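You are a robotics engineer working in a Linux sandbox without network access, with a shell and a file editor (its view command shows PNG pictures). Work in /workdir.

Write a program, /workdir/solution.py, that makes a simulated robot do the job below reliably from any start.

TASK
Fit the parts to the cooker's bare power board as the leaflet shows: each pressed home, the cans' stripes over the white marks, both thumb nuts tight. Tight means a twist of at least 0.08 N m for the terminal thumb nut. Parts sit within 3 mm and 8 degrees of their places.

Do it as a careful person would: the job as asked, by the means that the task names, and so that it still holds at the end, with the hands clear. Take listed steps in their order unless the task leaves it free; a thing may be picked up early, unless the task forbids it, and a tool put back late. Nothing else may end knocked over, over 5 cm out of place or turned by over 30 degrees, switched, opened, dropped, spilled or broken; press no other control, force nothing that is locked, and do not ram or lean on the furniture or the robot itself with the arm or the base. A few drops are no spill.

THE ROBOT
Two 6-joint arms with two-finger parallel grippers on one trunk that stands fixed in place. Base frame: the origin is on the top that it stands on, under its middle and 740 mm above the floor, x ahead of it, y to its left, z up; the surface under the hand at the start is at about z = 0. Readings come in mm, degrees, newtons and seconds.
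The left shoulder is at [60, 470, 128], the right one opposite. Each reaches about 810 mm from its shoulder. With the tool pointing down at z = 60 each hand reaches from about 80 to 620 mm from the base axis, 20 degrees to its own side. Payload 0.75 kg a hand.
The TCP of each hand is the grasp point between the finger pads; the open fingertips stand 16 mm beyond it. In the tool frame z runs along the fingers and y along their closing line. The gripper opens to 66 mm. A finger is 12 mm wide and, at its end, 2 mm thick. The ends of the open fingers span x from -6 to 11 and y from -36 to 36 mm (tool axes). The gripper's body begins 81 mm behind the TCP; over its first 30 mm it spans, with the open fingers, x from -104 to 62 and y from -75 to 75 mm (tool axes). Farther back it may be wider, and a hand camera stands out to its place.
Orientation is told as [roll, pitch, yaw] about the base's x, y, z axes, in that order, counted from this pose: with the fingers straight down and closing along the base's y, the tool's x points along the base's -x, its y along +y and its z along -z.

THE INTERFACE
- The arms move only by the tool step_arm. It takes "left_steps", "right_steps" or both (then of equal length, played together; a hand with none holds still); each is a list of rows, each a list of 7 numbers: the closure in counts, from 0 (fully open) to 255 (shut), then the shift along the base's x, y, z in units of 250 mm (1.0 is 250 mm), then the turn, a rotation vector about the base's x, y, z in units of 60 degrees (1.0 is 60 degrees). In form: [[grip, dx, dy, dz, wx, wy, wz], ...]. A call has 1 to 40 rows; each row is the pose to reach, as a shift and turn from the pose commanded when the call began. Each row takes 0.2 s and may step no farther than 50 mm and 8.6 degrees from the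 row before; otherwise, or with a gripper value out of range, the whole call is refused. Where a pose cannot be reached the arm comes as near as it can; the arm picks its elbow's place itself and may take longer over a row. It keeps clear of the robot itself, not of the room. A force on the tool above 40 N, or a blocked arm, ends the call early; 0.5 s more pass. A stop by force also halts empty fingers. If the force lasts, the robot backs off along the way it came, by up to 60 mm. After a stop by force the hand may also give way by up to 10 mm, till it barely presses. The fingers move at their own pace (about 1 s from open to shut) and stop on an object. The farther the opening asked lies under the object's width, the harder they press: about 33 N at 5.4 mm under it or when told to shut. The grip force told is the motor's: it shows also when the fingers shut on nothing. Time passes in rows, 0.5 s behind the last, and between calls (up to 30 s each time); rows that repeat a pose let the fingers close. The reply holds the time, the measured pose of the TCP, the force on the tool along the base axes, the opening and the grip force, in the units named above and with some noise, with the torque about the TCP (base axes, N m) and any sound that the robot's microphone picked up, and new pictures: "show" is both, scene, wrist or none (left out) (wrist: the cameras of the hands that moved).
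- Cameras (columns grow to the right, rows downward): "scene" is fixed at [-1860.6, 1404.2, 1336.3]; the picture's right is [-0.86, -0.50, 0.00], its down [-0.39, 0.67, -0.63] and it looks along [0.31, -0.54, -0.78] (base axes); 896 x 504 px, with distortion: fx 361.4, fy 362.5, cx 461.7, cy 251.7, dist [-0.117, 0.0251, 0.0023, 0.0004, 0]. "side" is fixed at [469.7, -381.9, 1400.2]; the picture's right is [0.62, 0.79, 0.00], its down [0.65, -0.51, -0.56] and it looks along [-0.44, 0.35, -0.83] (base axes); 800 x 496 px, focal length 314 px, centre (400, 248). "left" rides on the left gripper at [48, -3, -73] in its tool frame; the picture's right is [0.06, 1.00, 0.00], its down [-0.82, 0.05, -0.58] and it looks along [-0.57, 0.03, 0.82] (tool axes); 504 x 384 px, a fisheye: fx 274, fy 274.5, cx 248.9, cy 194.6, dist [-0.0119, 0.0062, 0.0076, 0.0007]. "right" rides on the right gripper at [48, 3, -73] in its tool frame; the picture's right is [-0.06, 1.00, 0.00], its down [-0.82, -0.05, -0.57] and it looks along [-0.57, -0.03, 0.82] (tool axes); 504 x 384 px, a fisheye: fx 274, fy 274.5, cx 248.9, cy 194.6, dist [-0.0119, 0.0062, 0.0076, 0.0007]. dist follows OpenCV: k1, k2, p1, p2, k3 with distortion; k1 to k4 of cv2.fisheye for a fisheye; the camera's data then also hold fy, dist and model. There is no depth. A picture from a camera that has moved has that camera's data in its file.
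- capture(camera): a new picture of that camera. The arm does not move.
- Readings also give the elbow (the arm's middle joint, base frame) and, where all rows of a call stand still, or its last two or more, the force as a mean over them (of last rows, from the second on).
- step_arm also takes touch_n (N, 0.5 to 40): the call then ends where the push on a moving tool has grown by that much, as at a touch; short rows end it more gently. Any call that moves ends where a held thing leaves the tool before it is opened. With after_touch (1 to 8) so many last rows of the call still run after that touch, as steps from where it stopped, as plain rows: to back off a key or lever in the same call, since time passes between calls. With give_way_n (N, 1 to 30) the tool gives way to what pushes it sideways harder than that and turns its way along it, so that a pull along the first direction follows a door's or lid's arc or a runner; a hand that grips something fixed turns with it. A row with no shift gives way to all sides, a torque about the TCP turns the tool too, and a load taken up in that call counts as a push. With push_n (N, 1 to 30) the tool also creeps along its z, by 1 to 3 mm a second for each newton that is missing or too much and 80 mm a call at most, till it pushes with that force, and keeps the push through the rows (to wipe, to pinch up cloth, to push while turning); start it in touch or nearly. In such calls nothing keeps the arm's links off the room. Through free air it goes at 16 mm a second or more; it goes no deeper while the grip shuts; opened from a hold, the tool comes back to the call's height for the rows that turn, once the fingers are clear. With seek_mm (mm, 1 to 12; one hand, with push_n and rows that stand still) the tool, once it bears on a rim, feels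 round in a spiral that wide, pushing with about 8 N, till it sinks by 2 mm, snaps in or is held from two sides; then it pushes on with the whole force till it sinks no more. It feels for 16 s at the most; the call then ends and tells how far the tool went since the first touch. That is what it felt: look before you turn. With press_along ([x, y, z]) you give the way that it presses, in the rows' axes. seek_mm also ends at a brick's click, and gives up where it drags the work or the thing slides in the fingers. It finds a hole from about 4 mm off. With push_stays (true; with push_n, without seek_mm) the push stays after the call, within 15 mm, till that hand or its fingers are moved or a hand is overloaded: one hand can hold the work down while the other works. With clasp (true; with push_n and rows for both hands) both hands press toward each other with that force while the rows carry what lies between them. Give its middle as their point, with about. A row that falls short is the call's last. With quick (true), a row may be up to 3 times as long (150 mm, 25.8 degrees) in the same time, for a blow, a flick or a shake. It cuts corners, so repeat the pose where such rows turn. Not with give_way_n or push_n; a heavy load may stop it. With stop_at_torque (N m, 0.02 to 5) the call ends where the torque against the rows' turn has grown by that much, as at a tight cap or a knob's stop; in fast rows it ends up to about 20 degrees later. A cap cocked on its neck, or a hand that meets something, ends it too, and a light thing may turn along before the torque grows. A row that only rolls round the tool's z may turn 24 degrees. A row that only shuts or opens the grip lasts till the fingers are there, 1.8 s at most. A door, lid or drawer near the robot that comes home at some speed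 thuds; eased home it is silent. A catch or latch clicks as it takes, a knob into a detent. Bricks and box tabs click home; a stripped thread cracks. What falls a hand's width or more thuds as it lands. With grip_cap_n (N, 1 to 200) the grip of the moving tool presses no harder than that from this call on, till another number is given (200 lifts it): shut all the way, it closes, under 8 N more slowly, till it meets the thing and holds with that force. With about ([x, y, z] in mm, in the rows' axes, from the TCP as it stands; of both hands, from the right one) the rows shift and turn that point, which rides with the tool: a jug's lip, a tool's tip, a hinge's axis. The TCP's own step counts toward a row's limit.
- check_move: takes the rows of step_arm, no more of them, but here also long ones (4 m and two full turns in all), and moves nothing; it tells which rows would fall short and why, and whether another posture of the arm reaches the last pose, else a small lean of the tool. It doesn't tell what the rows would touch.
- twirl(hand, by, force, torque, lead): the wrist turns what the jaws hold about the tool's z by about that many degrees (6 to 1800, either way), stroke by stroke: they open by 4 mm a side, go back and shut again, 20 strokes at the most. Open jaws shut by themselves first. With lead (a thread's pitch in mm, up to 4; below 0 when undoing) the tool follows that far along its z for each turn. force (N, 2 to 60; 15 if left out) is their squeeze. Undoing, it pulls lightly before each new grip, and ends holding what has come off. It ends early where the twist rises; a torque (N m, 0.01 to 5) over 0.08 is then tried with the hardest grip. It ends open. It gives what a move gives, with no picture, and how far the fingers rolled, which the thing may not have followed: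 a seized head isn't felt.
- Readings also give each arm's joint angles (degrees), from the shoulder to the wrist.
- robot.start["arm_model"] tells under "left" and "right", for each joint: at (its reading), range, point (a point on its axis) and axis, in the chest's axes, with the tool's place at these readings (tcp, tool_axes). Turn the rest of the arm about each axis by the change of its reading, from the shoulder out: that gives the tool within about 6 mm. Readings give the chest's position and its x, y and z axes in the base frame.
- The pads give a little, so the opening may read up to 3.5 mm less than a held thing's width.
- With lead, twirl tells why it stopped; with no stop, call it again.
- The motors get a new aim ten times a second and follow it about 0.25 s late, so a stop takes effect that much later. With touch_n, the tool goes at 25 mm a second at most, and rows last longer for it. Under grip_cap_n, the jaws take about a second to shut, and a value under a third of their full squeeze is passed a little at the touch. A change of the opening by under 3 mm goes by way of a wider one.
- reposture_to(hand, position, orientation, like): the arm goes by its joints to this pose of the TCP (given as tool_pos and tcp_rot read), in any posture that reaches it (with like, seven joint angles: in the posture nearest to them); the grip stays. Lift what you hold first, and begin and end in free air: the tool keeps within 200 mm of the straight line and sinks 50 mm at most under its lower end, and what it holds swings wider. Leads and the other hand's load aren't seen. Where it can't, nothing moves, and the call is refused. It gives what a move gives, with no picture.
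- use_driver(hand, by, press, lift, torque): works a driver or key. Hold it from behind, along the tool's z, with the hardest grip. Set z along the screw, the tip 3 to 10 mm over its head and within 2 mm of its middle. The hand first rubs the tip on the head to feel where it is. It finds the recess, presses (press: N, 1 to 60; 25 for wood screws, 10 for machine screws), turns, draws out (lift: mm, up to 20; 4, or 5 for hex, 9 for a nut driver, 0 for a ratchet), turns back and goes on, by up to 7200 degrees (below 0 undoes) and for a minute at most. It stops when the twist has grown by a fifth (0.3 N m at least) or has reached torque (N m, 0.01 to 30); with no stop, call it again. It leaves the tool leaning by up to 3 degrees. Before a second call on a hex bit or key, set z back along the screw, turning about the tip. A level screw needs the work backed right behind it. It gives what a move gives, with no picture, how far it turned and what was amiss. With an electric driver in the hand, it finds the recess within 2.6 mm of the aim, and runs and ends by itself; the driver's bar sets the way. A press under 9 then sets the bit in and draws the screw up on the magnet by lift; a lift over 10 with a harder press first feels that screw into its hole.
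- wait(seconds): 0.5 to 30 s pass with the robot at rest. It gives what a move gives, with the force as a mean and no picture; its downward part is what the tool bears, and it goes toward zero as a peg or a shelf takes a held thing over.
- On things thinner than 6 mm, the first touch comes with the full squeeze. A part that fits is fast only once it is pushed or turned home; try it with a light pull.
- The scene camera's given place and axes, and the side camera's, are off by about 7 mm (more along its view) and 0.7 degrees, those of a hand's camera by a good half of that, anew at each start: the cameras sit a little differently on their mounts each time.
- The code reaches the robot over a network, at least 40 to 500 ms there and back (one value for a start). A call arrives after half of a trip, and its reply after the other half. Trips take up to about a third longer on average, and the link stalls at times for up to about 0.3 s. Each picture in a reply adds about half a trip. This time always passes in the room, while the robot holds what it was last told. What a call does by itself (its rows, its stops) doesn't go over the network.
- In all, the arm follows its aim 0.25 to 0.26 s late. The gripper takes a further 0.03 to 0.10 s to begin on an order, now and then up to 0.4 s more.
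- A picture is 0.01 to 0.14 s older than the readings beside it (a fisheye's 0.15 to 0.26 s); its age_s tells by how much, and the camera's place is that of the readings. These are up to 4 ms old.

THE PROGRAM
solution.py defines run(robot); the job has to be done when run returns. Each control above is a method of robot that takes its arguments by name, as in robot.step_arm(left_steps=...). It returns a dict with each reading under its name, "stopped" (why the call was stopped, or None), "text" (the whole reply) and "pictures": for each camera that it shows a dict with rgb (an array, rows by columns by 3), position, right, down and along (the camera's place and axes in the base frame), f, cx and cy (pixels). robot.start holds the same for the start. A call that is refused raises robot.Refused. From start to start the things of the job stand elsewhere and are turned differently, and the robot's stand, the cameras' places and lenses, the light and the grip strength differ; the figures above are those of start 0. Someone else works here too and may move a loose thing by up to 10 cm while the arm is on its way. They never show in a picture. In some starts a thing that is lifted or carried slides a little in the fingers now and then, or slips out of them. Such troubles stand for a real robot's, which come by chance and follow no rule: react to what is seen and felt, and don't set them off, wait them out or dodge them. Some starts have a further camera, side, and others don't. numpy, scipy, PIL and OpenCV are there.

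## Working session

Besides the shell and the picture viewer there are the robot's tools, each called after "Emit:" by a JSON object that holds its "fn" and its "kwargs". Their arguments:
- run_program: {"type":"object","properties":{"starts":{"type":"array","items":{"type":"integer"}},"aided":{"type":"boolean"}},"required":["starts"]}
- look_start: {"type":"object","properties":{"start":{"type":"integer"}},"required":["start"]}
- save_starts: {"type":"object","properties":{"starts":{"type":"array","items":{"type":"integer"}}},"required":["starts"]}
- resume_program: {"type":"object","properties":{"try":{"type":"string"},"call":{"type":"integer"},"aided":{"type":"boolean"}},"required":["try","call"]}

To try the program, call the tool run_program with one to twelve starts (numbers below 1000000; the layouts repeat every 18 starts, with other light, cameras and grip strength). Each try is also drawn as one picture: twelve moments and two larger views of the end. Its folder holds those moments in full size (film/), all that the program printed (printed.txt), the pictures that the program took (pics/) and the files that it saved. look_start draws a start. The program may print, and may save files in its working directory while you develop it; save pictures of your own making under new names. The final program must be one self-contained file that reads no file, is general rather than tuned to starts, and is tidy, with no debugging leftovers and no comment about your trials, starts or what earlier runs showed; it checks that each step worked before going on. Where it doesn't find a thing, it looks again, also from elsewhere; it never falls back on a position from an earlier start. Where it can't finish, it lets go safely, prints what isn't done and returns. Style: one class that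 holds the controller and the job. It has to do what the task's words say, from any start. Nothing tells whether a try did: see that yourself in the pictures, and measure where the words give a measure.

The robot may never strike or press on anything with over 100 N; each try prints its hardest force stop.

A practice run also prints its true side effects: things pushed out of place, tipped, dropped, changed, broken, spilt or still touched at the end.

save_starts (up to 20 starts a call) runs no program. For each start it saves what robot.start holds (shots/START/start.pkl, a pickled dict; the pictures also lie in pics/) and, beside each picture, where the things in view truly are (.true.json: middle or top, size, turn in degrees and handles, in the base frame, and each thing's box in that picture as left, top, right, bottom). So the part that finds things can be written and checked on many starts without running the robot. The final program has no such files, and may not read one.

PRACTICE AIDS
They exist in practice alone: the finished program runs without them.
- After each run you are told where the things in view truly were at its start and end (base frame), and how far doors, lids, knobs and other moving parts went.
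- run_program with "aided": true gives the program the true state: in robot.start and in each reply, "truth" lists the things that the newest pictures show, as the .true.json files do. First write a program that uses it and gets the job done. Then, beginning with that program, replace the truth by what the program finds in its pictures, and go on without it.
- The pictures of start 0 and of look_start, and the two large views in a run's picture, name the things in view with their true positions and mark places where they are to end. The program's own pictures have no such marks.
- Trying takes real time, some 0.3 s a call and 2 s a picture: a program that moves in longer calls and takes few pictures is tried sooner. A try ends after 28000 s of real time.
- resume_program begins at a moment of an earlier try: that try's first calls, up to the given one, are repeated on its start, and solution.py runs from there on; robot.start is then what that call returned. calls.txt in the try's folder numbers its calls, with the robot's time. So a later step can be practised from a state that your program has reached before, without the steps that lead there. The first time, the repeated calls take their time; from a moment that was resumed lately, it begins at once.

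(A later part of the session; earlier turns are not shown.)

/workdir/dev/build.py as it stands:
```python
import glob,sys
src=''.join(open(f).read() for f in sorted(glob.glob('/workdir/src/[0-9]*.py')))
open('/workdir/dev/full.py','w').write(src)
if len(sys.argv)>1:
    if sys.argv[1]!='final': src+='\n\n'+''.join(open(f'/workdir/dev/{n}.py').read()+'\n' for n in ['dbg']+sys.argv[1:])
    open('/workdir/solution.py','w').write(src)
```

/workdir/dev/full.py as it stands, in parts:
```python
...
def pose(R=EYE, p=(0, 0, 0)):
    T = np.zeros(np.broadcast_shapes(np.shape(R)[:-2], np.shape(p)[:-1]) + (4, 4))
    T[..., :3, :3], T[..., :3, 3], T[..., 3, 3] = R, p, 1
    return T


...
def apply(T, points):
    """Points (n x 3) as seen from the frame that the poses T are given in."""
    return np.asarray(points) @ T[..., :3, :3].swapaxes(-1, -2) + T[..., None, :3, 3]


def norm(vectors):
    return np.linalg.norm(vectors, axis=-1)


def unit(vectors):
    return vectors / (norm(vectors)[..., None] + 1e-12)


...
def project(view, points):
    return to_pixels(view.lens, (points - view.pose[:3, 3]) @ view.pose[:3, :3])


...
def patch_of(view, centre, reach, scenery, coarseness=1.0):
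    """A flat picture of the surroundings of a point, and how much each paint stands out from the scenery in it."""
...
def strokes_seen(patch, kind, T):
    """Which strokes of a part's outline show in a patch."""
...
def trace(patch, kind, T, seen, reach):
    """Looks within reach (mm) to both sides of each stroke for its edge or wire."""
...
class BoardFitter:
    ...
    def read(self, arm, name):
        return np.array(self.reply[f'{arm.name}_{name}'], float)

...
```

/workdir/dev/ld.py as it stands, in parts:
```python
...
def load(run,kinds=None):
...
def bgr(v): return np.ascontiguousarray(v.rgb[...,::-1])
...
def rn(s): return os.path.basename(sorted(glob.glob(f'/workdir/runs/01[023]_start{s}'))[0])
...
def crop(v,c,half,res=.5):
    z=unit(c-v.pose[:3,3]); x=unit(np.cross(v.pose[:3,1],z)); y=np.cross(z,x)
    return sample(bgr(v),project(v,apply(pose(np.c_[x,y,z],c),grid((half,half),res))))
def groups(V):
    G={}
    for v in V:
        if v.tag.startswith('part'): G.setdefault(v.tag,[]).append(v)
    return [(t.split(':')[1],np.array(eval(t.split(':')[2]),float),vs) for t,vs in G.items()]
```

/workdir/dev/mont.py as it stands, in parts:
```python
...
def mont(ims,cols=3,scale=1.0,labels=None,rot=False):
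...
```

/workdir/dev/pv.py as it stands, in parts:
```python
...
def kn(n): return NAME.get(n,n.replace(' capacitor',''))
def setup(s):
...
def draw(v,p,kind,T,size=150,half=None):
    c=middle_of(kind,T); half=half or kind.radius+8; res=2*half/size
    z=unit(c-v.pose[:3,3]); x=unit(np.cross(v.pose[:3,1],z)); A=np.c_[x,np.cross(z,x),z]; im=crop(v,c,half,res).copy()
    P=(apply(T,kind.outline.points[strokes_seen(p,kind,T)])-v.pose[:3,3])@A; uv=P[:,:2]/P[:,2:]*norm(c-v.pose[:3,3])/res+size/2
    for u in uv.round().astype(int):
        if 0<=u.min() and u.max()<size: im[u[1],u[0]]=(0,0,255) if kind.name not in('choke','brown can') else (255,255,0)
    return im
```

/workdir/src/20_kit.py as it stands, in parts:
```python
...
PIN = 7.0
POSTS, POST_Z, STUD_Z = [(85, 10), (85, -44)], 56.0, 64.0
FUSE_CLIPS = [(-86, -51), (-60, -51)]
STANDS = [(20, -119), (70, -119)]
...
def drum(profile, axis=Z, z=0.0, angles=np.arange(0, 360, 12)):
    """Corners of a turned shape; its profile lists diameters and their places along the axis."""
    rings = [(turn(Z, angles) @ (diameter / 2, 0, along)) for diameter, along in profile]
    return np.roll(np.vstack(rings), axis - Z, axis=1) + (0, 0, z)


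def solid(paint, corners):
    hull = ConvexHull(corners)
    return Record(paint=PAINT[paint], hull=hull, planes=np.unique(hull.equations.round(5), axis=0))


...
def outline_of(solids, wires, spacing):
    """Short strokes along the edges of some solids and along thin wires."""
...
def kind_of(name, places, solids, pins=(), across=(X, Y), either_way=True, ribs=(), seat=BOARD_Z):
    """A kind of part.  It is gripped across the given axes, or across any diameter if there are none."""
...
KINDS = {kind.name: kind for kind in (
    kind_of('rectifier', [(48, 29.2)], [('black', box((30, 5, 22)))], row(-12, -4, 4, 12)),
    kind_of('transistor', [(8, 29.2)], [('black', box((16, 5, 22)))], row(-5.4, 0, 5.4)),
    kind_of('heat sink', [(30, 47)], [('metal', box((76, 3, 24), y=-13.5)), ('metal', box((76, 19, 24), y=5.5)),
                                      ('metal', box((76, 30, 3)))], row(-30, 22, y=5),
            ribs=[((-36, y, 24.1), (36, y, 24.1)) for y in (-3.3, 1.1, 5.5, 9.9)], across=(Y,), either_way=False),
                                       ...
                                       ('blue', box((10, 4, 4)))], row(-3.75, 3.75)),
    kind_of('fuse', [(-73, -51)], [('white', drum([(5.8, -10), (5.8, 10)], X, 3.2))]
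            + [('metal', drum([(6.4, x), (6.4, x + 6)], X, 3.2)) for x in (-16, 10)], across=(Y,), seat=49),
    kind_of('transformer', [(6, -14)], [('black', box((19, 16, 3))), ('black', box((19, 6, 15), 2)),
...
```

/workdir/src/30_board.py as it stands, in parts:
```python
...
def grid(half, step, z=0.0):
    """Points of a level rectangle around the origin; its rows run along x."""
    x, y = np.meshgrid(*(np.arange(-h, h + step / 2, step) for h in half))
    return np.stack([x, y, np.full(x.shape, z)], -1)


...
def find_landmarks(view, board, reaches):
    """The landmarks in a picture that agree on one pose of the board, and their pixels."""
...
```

View /tmp/b.png

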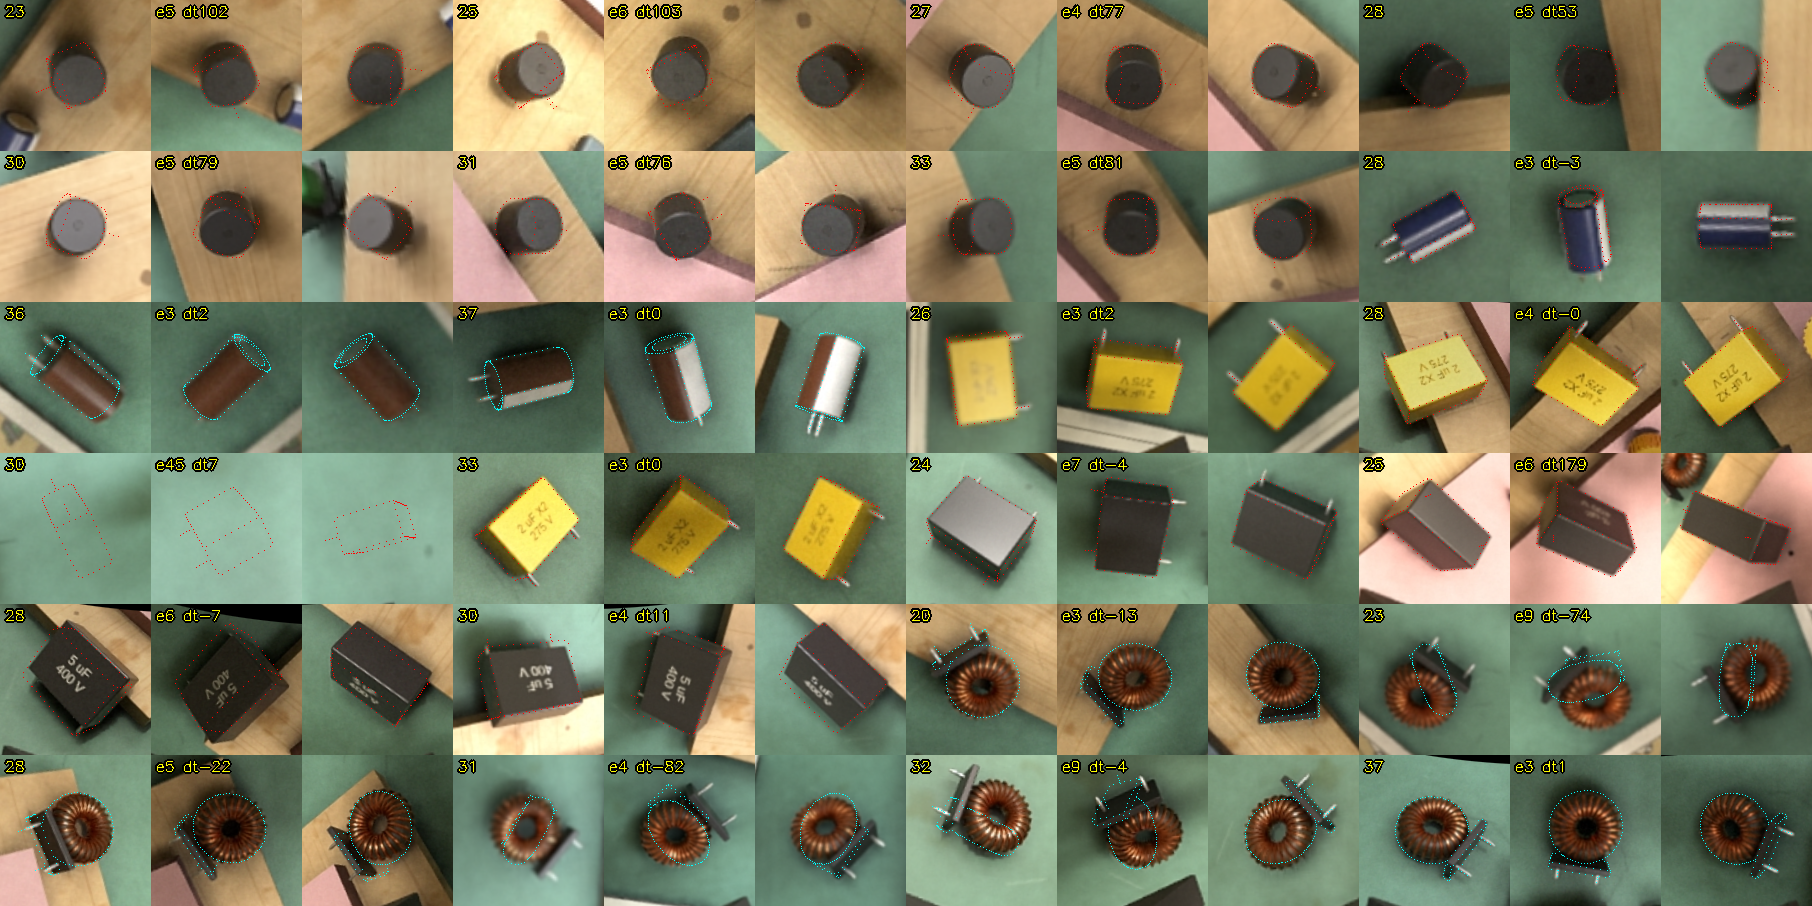

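```bash
cd /workdir/dev; cat > /tmp/z.py <<'E'
from pv import *
B,M,T,V=setup(24)
for t in T: print(t['name'],t['size'],t['centre'],t.get('tilt'),t['foot_top_z'])
for s in range(20,38):
    T=load(rn(s),['truth'])[0][2]
    print(s,[(kn(t['name'])[:7],t['tilt'],t['foot_top_z'][0]) for t in T if kn(t['name']) in ('buzzer','transformer','choke','black box','heat sink')])
ims=[]
for s in (24,30,33):
    B,M,T,V=setup(s)
    for n,c,vs in groups(V):
        if n in('post0','fclip','fuse','clip0'): ims+=[crop(v,c,22,.22) for v in vs]
cv2.imwrite('/tmp/a.png',mont(ims,9,1))
E
cp /tmp/z.py z.py; python3 z.py
```

```text
power transistor [16.0, 5.0, 29.0] [178.0, -250.0, 29.0] 0 [14.0, 43.0]
bridge rectifier [30.0, 5.0, 29.0] [288.0, -190.0, 29.0] 0 [14.0, 43.0]
finned heat sink [76.0, 30.0, 31.0] [417.0, 46.0, 23.0] 100 [0.0, 46.0]
black box capacitor [36.0, 17.0, 34.0] [375.0, -358.0, 9.0] 90 [0.0, 17.0]
blue box capacitor [36.0, 14.0, 32.0] [409.0, 215.0, 15.0] 123 [0.0, 29.0]
ring choke [14.0, 32.0, 41.0] [136.0, -270.0, 19.0] 92 [11.0, 26.0]
yellow box capacitor [31.0, 13.0, 29.0] [174.0, -333.0, 12.0] 83 [-1.0, 25.0]
disc varistor [16.0, 5.0, 25.0] [233.0, 225.0, 27.0] 0 [14.0, 39.0]
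brown can capacitor [16.0, 16.0, 32.0] [305.0, -359.0, 8.0] 90 [-3.0, 19.0]
small transformer [19.0, 16.0, 24.0] [215.0, 308.0, 10.0] 90 [0.0, 19.0]
blue can capacitor [13.0, 13.0, 27.0] [145.0, 154.0, 20.0] 99 [12.0, 29.0]
blue can capacitor [13.0, 13.0, 27.0] [397.0, -208.0, 18.0] 90 [10.0, 26.0]
round buzzer [14.0, 14.0, 17.0] [268.0, 307.0, 7.0] 90 [0.0, 14.0]
spring clip [13.0, 15.0, 15.0] [144.0, -35.0, 26.0] 0 [19.0, 34.0]
spring clip [13.0, 15.0, 15.0] [144.0, -85.0, 26.0] 0 [19.0, 34.0]
terminal thumb nut [16.0, 16.0, 11.0] [279.0, 241.0, 27.0] 0 [21.0, 32.0]
terminal thumb nut [16.0, 16.0, 11.0] [222.0, -188.0, 27.0] 0 [21.0, 32.0]
ceramic fuse [32.0, 6.0, 6.0] [143.0, 35.0, 25.0] 15 [21.0, 29.0]
circuit board holder [236.0, 166.0, 52.0] [263.0, -15.0, 38.0] 0 [12.0, 64.0]
circuit job board [600.0, 280.0, 32.0] [258.0, -15.0, 16.0] 0 [0.0, 32.0]
power board leaflet [420.0, 193.0, 265.0] [550.0, -83.0, 133.0] 0 [0.0, 265.0]
hob job board [900.0, 380.0, 22.0] [438.0, -45.0, -284.0] 0 [-295.0, -273.0]
20 [('heat si', 137, 0.0), ('black b', 90, 0.0), ('choke', 92, 11.0), ('transfo', 0, 0.0), ('buzzer', 90, -2.0)]
21 [('heat si', 17, -6.0), ('black b', 62, 9.0), ('choke', 92, -1.0), ('transfo', 0, 12.0), ('buzzer', 90, -1.0)]
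22 [('heat si', 90, 0.0), ('black b', 90, 0.0), ('choke', 92, -1.0), ('transfo', 92, -1.0), ('buzzer', 90, 10.0)]
23 [('heat si', 13, -2.0), ('black b', 90, 0.0), ('choke', 92, -1.0), ('transfo', 0, 0.0), ('buzzer', 0, 12.0)]
24 [('heat si', 100, 0.0), ('black b', 90, 0.0), ('choke', 92, 11.0), ('transfo', 90, 0.0), ('buzzer', 90, 0.0)]
25 [('heat si', 96, 0.0), ('black b', 0, 14.0), ('choke', 92, -1.0), ('transfo', 0, 0.0), ('buzzer', 0, 12.0)]
26 [('heat si', 0, 5.0), ('black b', 180, 0.0), ('choke', 81, -4.0), ('transfo', 180, 0.0), ('buzzer', 90, -2.0)]
27 [('heat si', 19, -7.0), ('black b', 90, 0.0), ('choke', 92, -1.0), ('transfo', 0, 12.0), ('buzzer', 0, 12.0)]
28 [('heat si', 1, 14.0), ('black b', 48, -5.0), ('choke', 92, 11.0), ('transfo', 0, 0.0), ('buzzer', 20, -2.0)]
29 [('heat si', 13, -2.0), ('black b', 90, 0.0), ('choke', 92, 11.0), ('transfo', 0, 0.0), ('buzzer', 90, -3.0)]
30 [('heat si', 19, -7.0), ('black b', 56, -4.0), ('choke', 92, 11.0), ('transfo', 0, 0.0), ('buzzer', 0, 12.0)]
31 [('heat si', 180, 0.0), ('black b', 90, 0.0), ('choke', 92, -1.0), ('transfo', 0, 0.0), ('buzzer', 0, 12.0)]
32 [('heat si', 14, -5.0), ('black b', 90, 0.0), ('choke', 92, -1.0), ('transfo', 0, 0.0), ('buzzer', 90, -3.0)]
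33 [('heat si', 15, -6.0), ('black b', 90, 0.0), ('choke', 92, -1.0), ('transfo', 0, 0.0), ('buzzer', 0, 12.0)]
34 [('heat si', 29, -6.0), ('black b', 90, 0.0), ('choke', 92, -1.0), ('transfo', 0, 0.0), ('buzzer', 90, -2.0)]
35 [('heat si', 19, 5.0), ('black b', 90, 0.0), ('choke', 92, 11.0), ('transfo', 92, -1.0), ('buzzer', 90, -3.0)]
36 [('heat si', 25, -6.0), ('black b', 90, 0.0), ('choke', 72, -3.0), ('buzzer', 90, -2.0), ('transfo', 0, 0.0)]
37 [('heat si', 35, -6.0), ('black b', 48, -5.0), ('choke', 92, -1.0), ('buzzer', 90, -2.0), ('transfo', 0, 0.0)]
```

View /tmp/a.png

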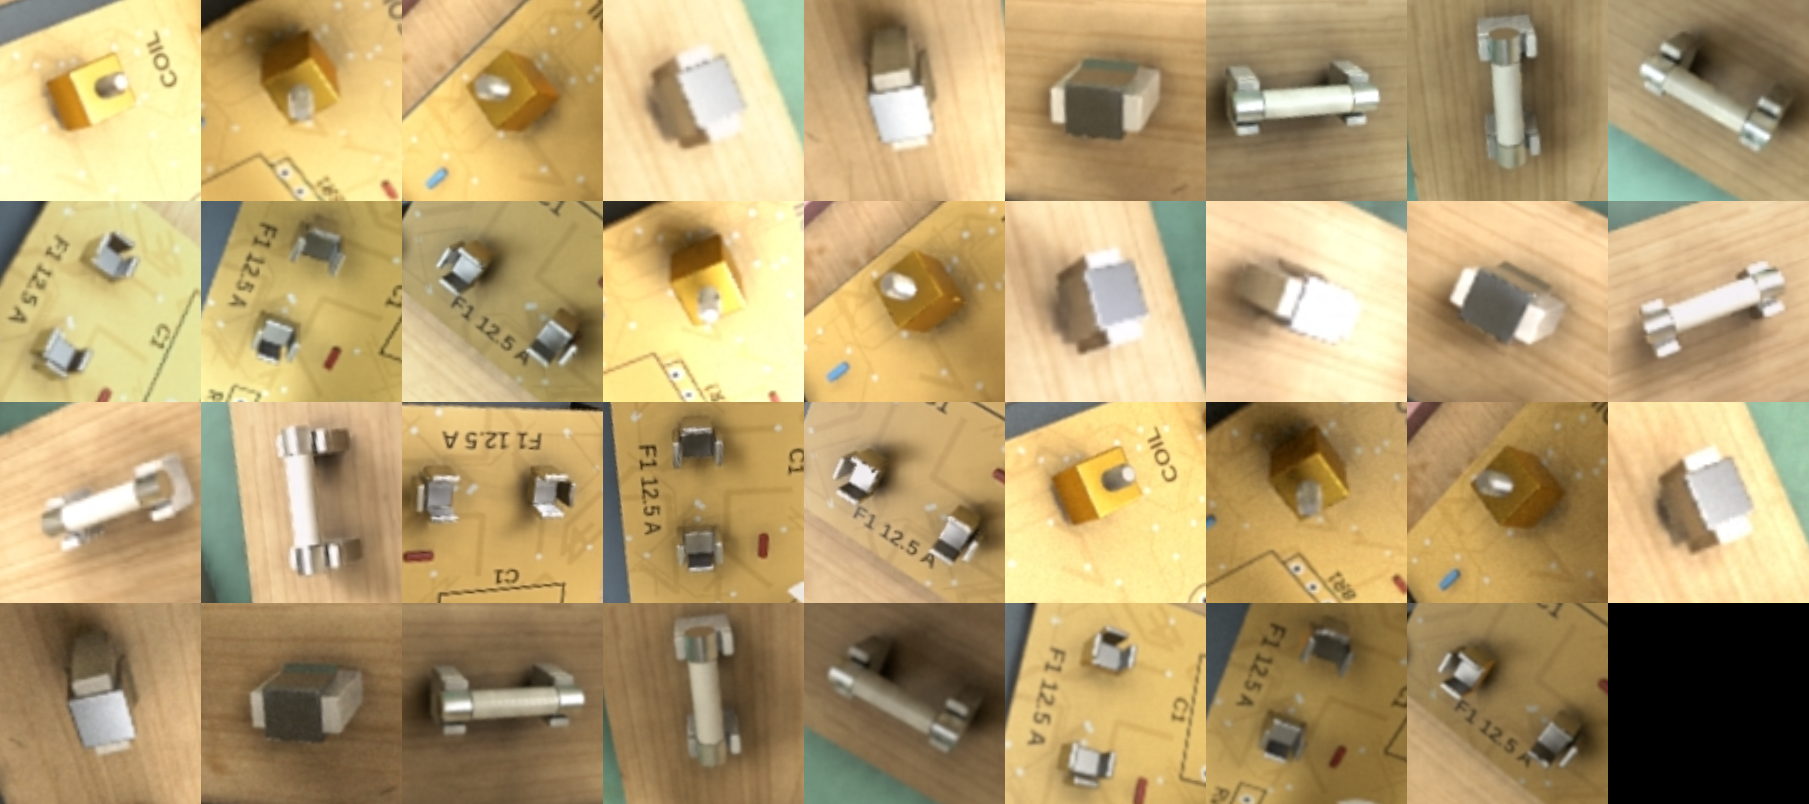

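```bash
cd /workdir/dev; cat > ov.py <<'E'
from pv import *
def wire(v,c,half,res,T,boxes,col=(0,0,255)):
    z=unit(c-v.pose[:3,3]); x=unit(np.cross(v.pose[:3,1],z)); A=np.c_[x,np.cross(z,x),z]
    px=project(v,apply(pose(A,c),grid((half,half),res))).astype(np.float32)
    im=cv2.remap(bgr(v),px,None,cv2.INTER_CUBIC); n=len(im)
    for lo,hi in boxes:
        C=np.array(list(product(*zip(lo,hi)))); P=(apply(T,C)-v.pose[:3,3])@A; uv=P[:,:2]/P[:,2:]*norm(c-v.pose[:3,3])/res+(n-1)/2
        for i in range(8):
            for b in(1,2,4):
                if not i&b:
                    for t in np.linspace(0,1,int(norm(uv[i]-uv[i|b])/4)+2):
                        u=(uv[i]*t+uv[i|b]*(1-t)).round().astype(int)
                        if 0<=u.min() and u.max()<n: im[u[1],u[0]]=col
    return im
E
cat > z.py <<'E'
from ov import *
ims={}
for s in (24,27):
    B,M,T,V=setup(s)
    for n,c,vs in groups(V):
        bx={'post0':[((79,4,42),(91,16,56)),((83,8,64),(87,12,64))],'post1':[((79,-50,42),(91,-38,56)),((83,-46,64),(87,-42,64))],'clip0':[((13.5,-126.5,19),(26.5,-111.5,34))],'fclip':[((x-3,-56,42),(x+3,-46,54)) for x in(-86,-60)]}.get(n)
        if bx: ims.setdefault(n,[]).extend([wire(v,c,21 if n=='fclip' else 16,(21 if n=='fclip' else 16)/150,B,bx) for v in vs])
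cv2.imwrite('/tmp/a.png',mont(sum(ims.values(),[]),6,1))
E
python3 z.py
```

```text
(no output)
```

View /tmp/a.png

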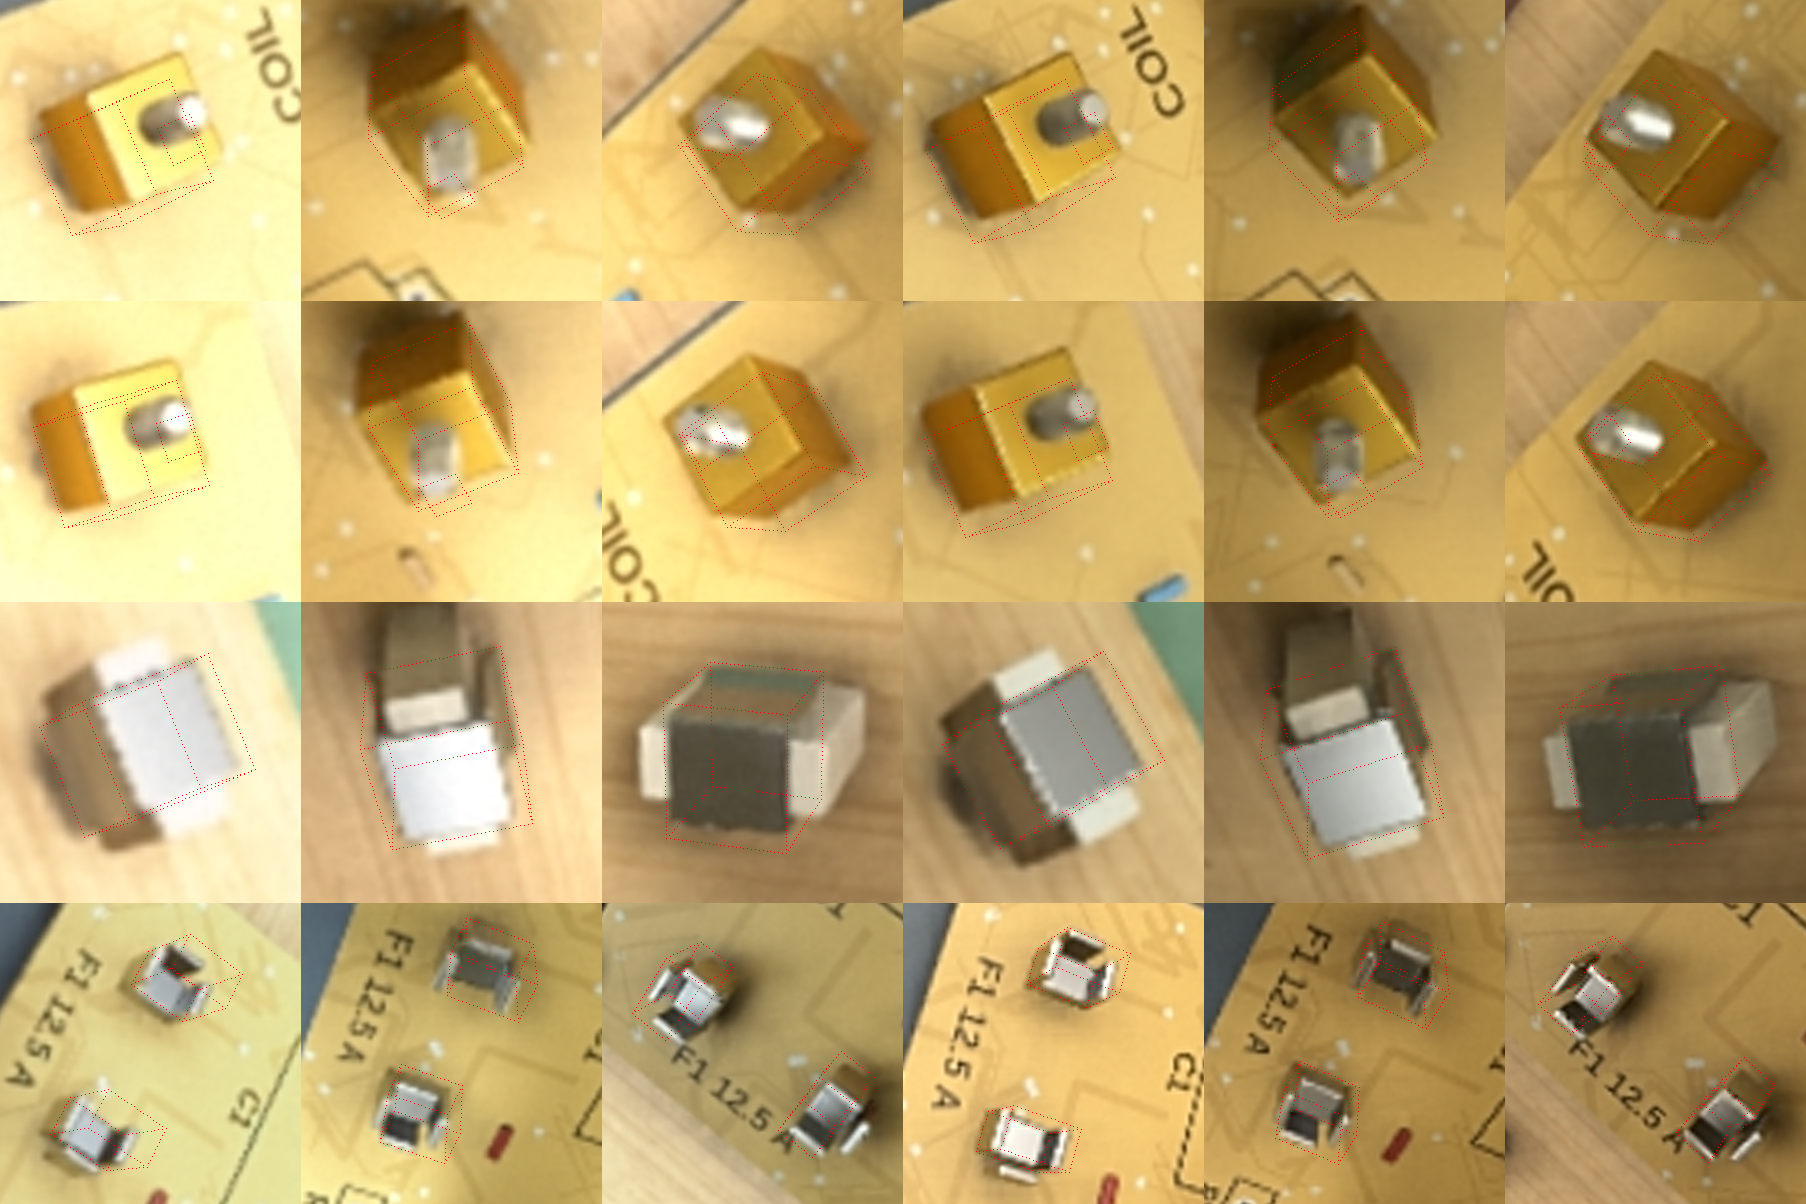

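```bash
cd /workdir/dev; cat > dims.py <<'E'
from ov import *
def light(solids,wires=()):
    solids=[solid(*e) for e in solids]; c=np.vstack([s.hull.points for s in solids]); lo,hi=c.min(0),c.max(0)
    return Record(name='',solids=solids,outline=outline_of(solids,list(wires),1.0),middle=(lo+hi)/2,radius=norm(hi-lo)/2)
def escore(k,sets,reach=.6):
    t=0
    for P,T in sets:
        for p in P:
            f=trace(p,k,T,strokes_seen(p,k,T),reach); t+=f.lengths@(f.merit-.3)
    return t/sum(len(P) for P,T in sets)
def descend(model,x,sets,steps=(1,.5,.25,.12),score=escore):
    x=np.array(x,float)
    for st in steps:
        r=max(.5,st*1.2); best=score(model(*x),sets,r)
        for _ in range(4):
            ch=0
            for i in range(len(x)):
                for d in(st,-st):
                    y=x.copy(); y[i]+=d; s=score(model(*y),sets,r)
                    if s>best: best,x,ch=s,y,1; break
            if not ch: break
    return x,best
def bx(lo,hi): return np.array(list(product(*zip(lo,hi))),float)
E
cat > z.py <<'E'
from dims import *
D={}
for s in (21,24,27,30,33,36):
    B,M,T,V=setup(s)
    for n,c,vs in groups(V):
        if n in('post0','post1','fclip','clip0','clip1','fuse'):
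            for v in vs:
                m,px,B2=find_landmarks(v,B,(3,1.5))
                if len(m)<10: B2=B
                D.setdefault(n,[]).append(([patch_of(v,c,30,[])],B2,v,c,len(m)))
post=lambda x,y,w,z,zs,d:light([('brass',bx((x-w/2,y-w/2,42),(x+w/2,y+w/2,z))),('metal',drum([(d,z),(d,zs-1.5),(d-2,zs)])+(x,y,0))])
clip=lambda x,y,w,d,z,sw,sd,sz,z0:light([('metal',bx((x-w/2,y-d/2,z-.8),(x+w/2,y+d/2,z))),('metal',bx((x-w/2,y-d/2,z0),(x+w/2,y-d/2+.8,z))),('metal',bx((x-w/2,y+d/2-.8,z0),(x+w/2,y+d/2,z))),('wood',bx((x-sw/2,y-sd/2,12),(x+sw/2,y+sd/2,sz)))])
fcl=lambda x,y,p,w,d,z,zt:light(sum([[('metal',bx((u-w/2,y-d/2,42),(u+w/2,y+d/2,z))),('metal',bx((u-w/2,y-d/2,42),(u+w/2,y-d/2+.8,zt))),('metal',bx((u-w/2,y+d/2-.8,42),(u+w/2,y+d/2,zt)))] for u in(x-p,x+p)],[]))
fuse=lambda x,y,z,d,D_,l:light([('white',drum([(d,-l),(d,l)],X,z)+(x,y,0))]+[('metal',drum([(D_,a),(D_,b)],X,z)+(x,y,0)) for a,b in((-16,-l),(l,16))])
ims=[]
for n,m,x0 in(('post0',post,(87,10,12,56,64,5)),('post1',post,(87,-44,12,56,64,5)),('clip0',clip,(20,-119,13,11,34,20,8,31,19)),('clip1',clip,(70,-119,13,11,34,20,8,31,19)),('fclip',fcl,(-73,-52,13,6,8,46,52)),('fuse',fuse,(-50,-120,25,6,6.4,10))):
    x,b=descend(m,x0,[d[:2] for d in D[n]]); print(n,x,b,[d[4] for d in D[n]])
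    k=m(*x); ims+=[draw(d[2],d[0][0],k,d[1],200) for d in D[n][3:12]]
cv2.imwrite('/tmp/a.png',mont(ims,9,1))
E
time python3 z.py
```

```text
post0 [87.    8.25 12.63 56.12 64.24  5.12] 25.394076207232125 [4, 17, 21, 4, 11, 17, 3, 9, 17, 11, 15, 3, 11, 16, 3, 12, 18]
post1 [ 87.   -43.87  12.88  55.63  63.75   5.12] 23.04107428480644 [12, 22, 8, 10, 23, 9, 9, 24, 13, 10, 24, 8, 9, 24, 9, 10, 24, 11]
clip0 [  19.75 -119.     12.75   12.     33.5    19.74    7.76   31.88   16.12] 25.2991587037712 [0, 12, 6, 7, 2, 12, 6, 4, 16, 5, 22, 18, 7, 1, 13, 7, 2, 12]
clip1 [  70.   -119.13   12.75   11.76   33.38   19.63    7.88   32.     15.24] 30.35802971229722 [5, 24, 23, 6, 9, 20, 14, 0, 23, 2, 0, 18, 12, 0, 21, 6, 10, 19]
fclip [-72.   -52.25  12.5    5.75   9.    48.75  49.  ] 29.75690962918123 [16, 18, 17, 10, 19, 16, 21, 20, 16, 17, 12, 18, 21, 18, 18, 9, 17, 16]
fuse [ -50.   -119.75   24.75    6.25    6.4     9.75] 28.605199158898042 [22, 19, 21, 12, 21, 7, 15, 21, 10, 5, 17, 17, 13, 20, 7, 12, 17, 7]
real	0m44.676s
user	0m43.409s
sys	0m0.827s
```

View /tmp/a.png

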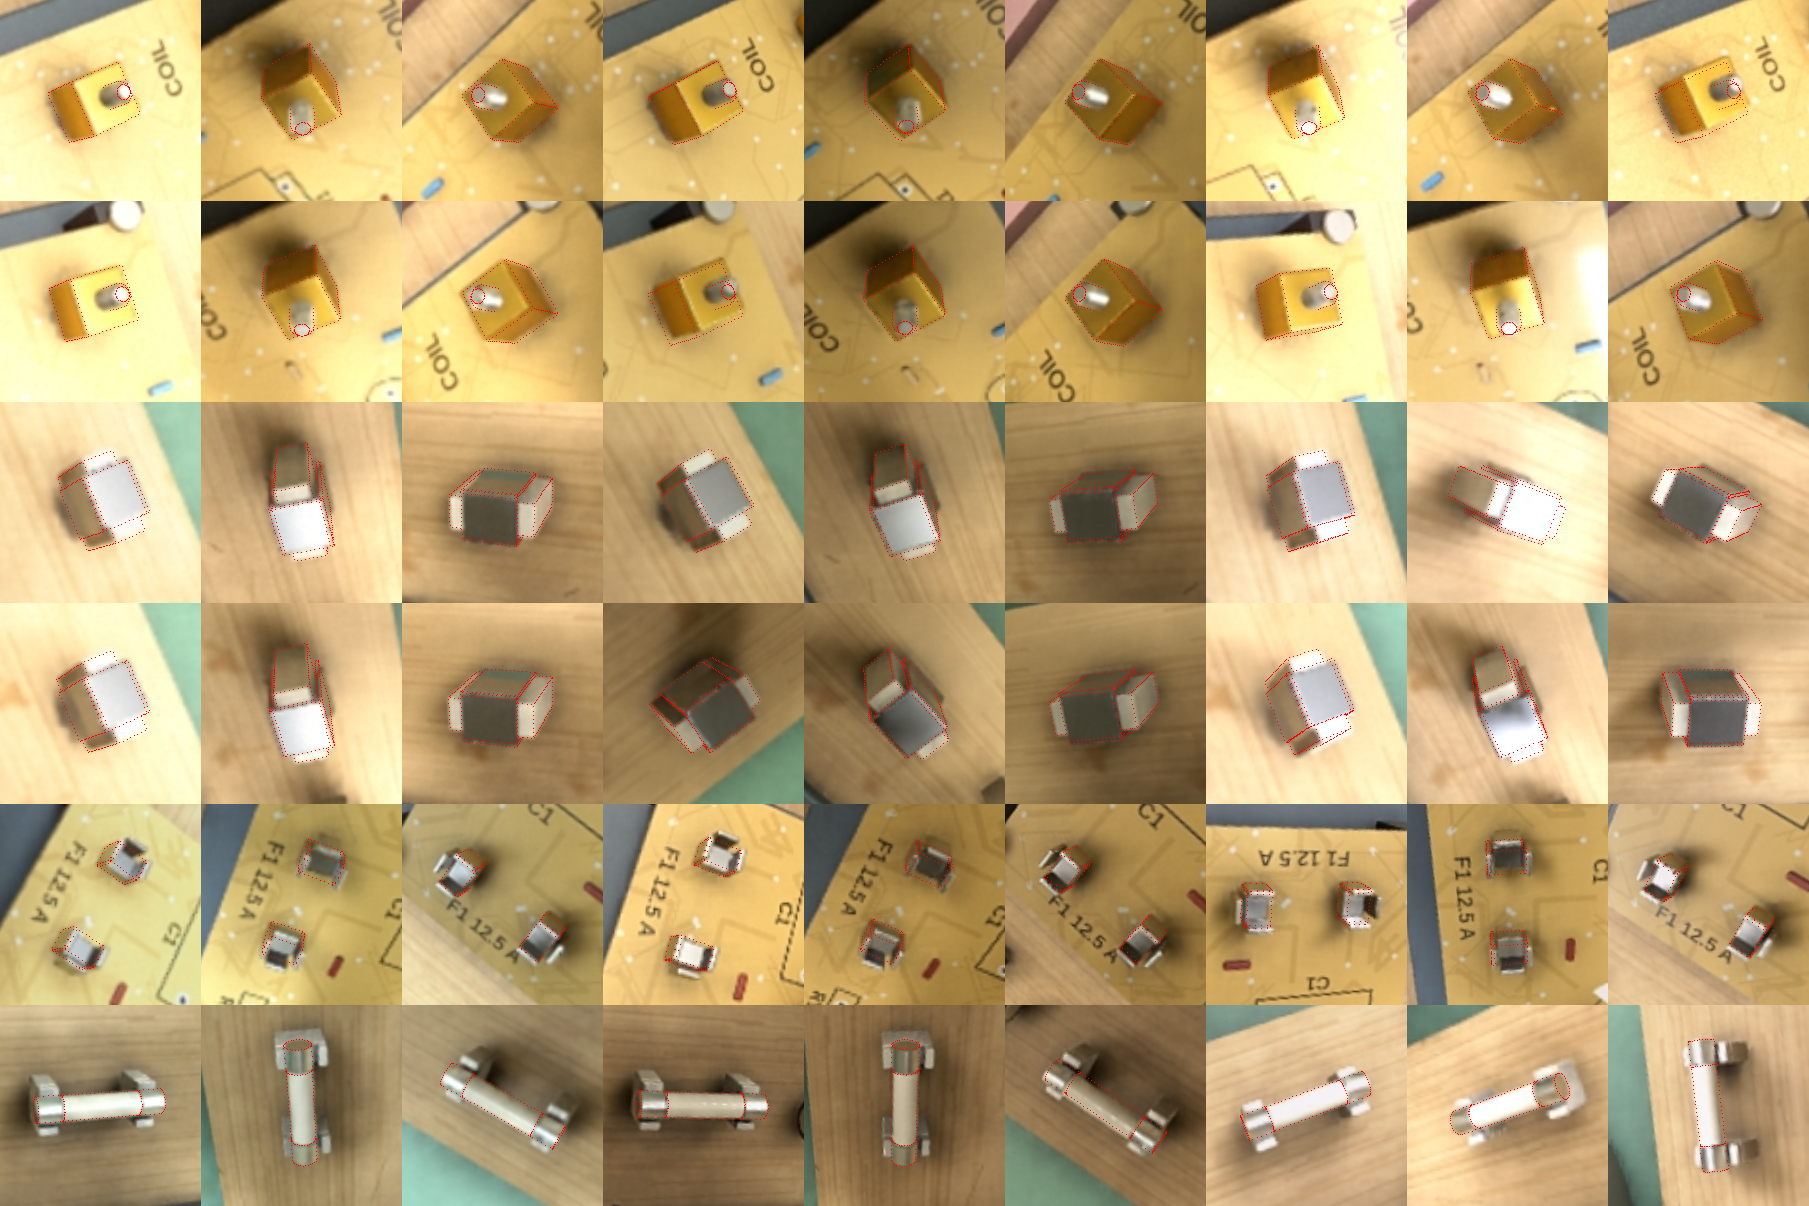

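```bash
cd /workdir/dev; python3 - <<'E'
import re
p='/workdir/src/20_kit.py'; s=open(p).read()
s=s.replace("POSTS, POST_Z, STUD_Z = [(85, 10), (85, -44)], 56.0, 64.0","POSTS, POST_Z, STUD_Z = [(87, 8), (87, -44)], 56.0, 64.0")
s=s.replace("FUSE_CLIPS = [(-86, -51), (-60, -51)]","FUSE_CLIPS = [(-84.5, -52), (-59.5, -52)]")
s=s.replace("kind_of('fuse', [(-73, -51)], [('white', drum([(5.8, -10), (5.8, 10)], X, 3.2))]","kind_of('fuse', [(-72, -52)], [('white', drum([(6.2, -10), (6.2, 10)], X, 3.2))]").replace("seat=49)","seat=48.8)")
open(p,'w').write(s)
E
python3 build.py
cat > z.py <<'E'
from dims import *
ims=[]
for s,name in ((21,'heat sink'),(30,'heat sink'),(22,'heat sink'),(31,'heat sink'),(32,'choke'),(22,'transformer')):
    B,M,T,V=setup(s)
    for n,c,vs in groups(V):
        if kn(n)==name: h=KINDS[name].radius+3; ims+=[wire(v,apply(M,[c])[0],h,h/150,B,[]) for v in vs]
cv2.imwrite('/tmp/a.png',mont(ims,6,1))
E
python3 z.py
```

```text
(no output)
```

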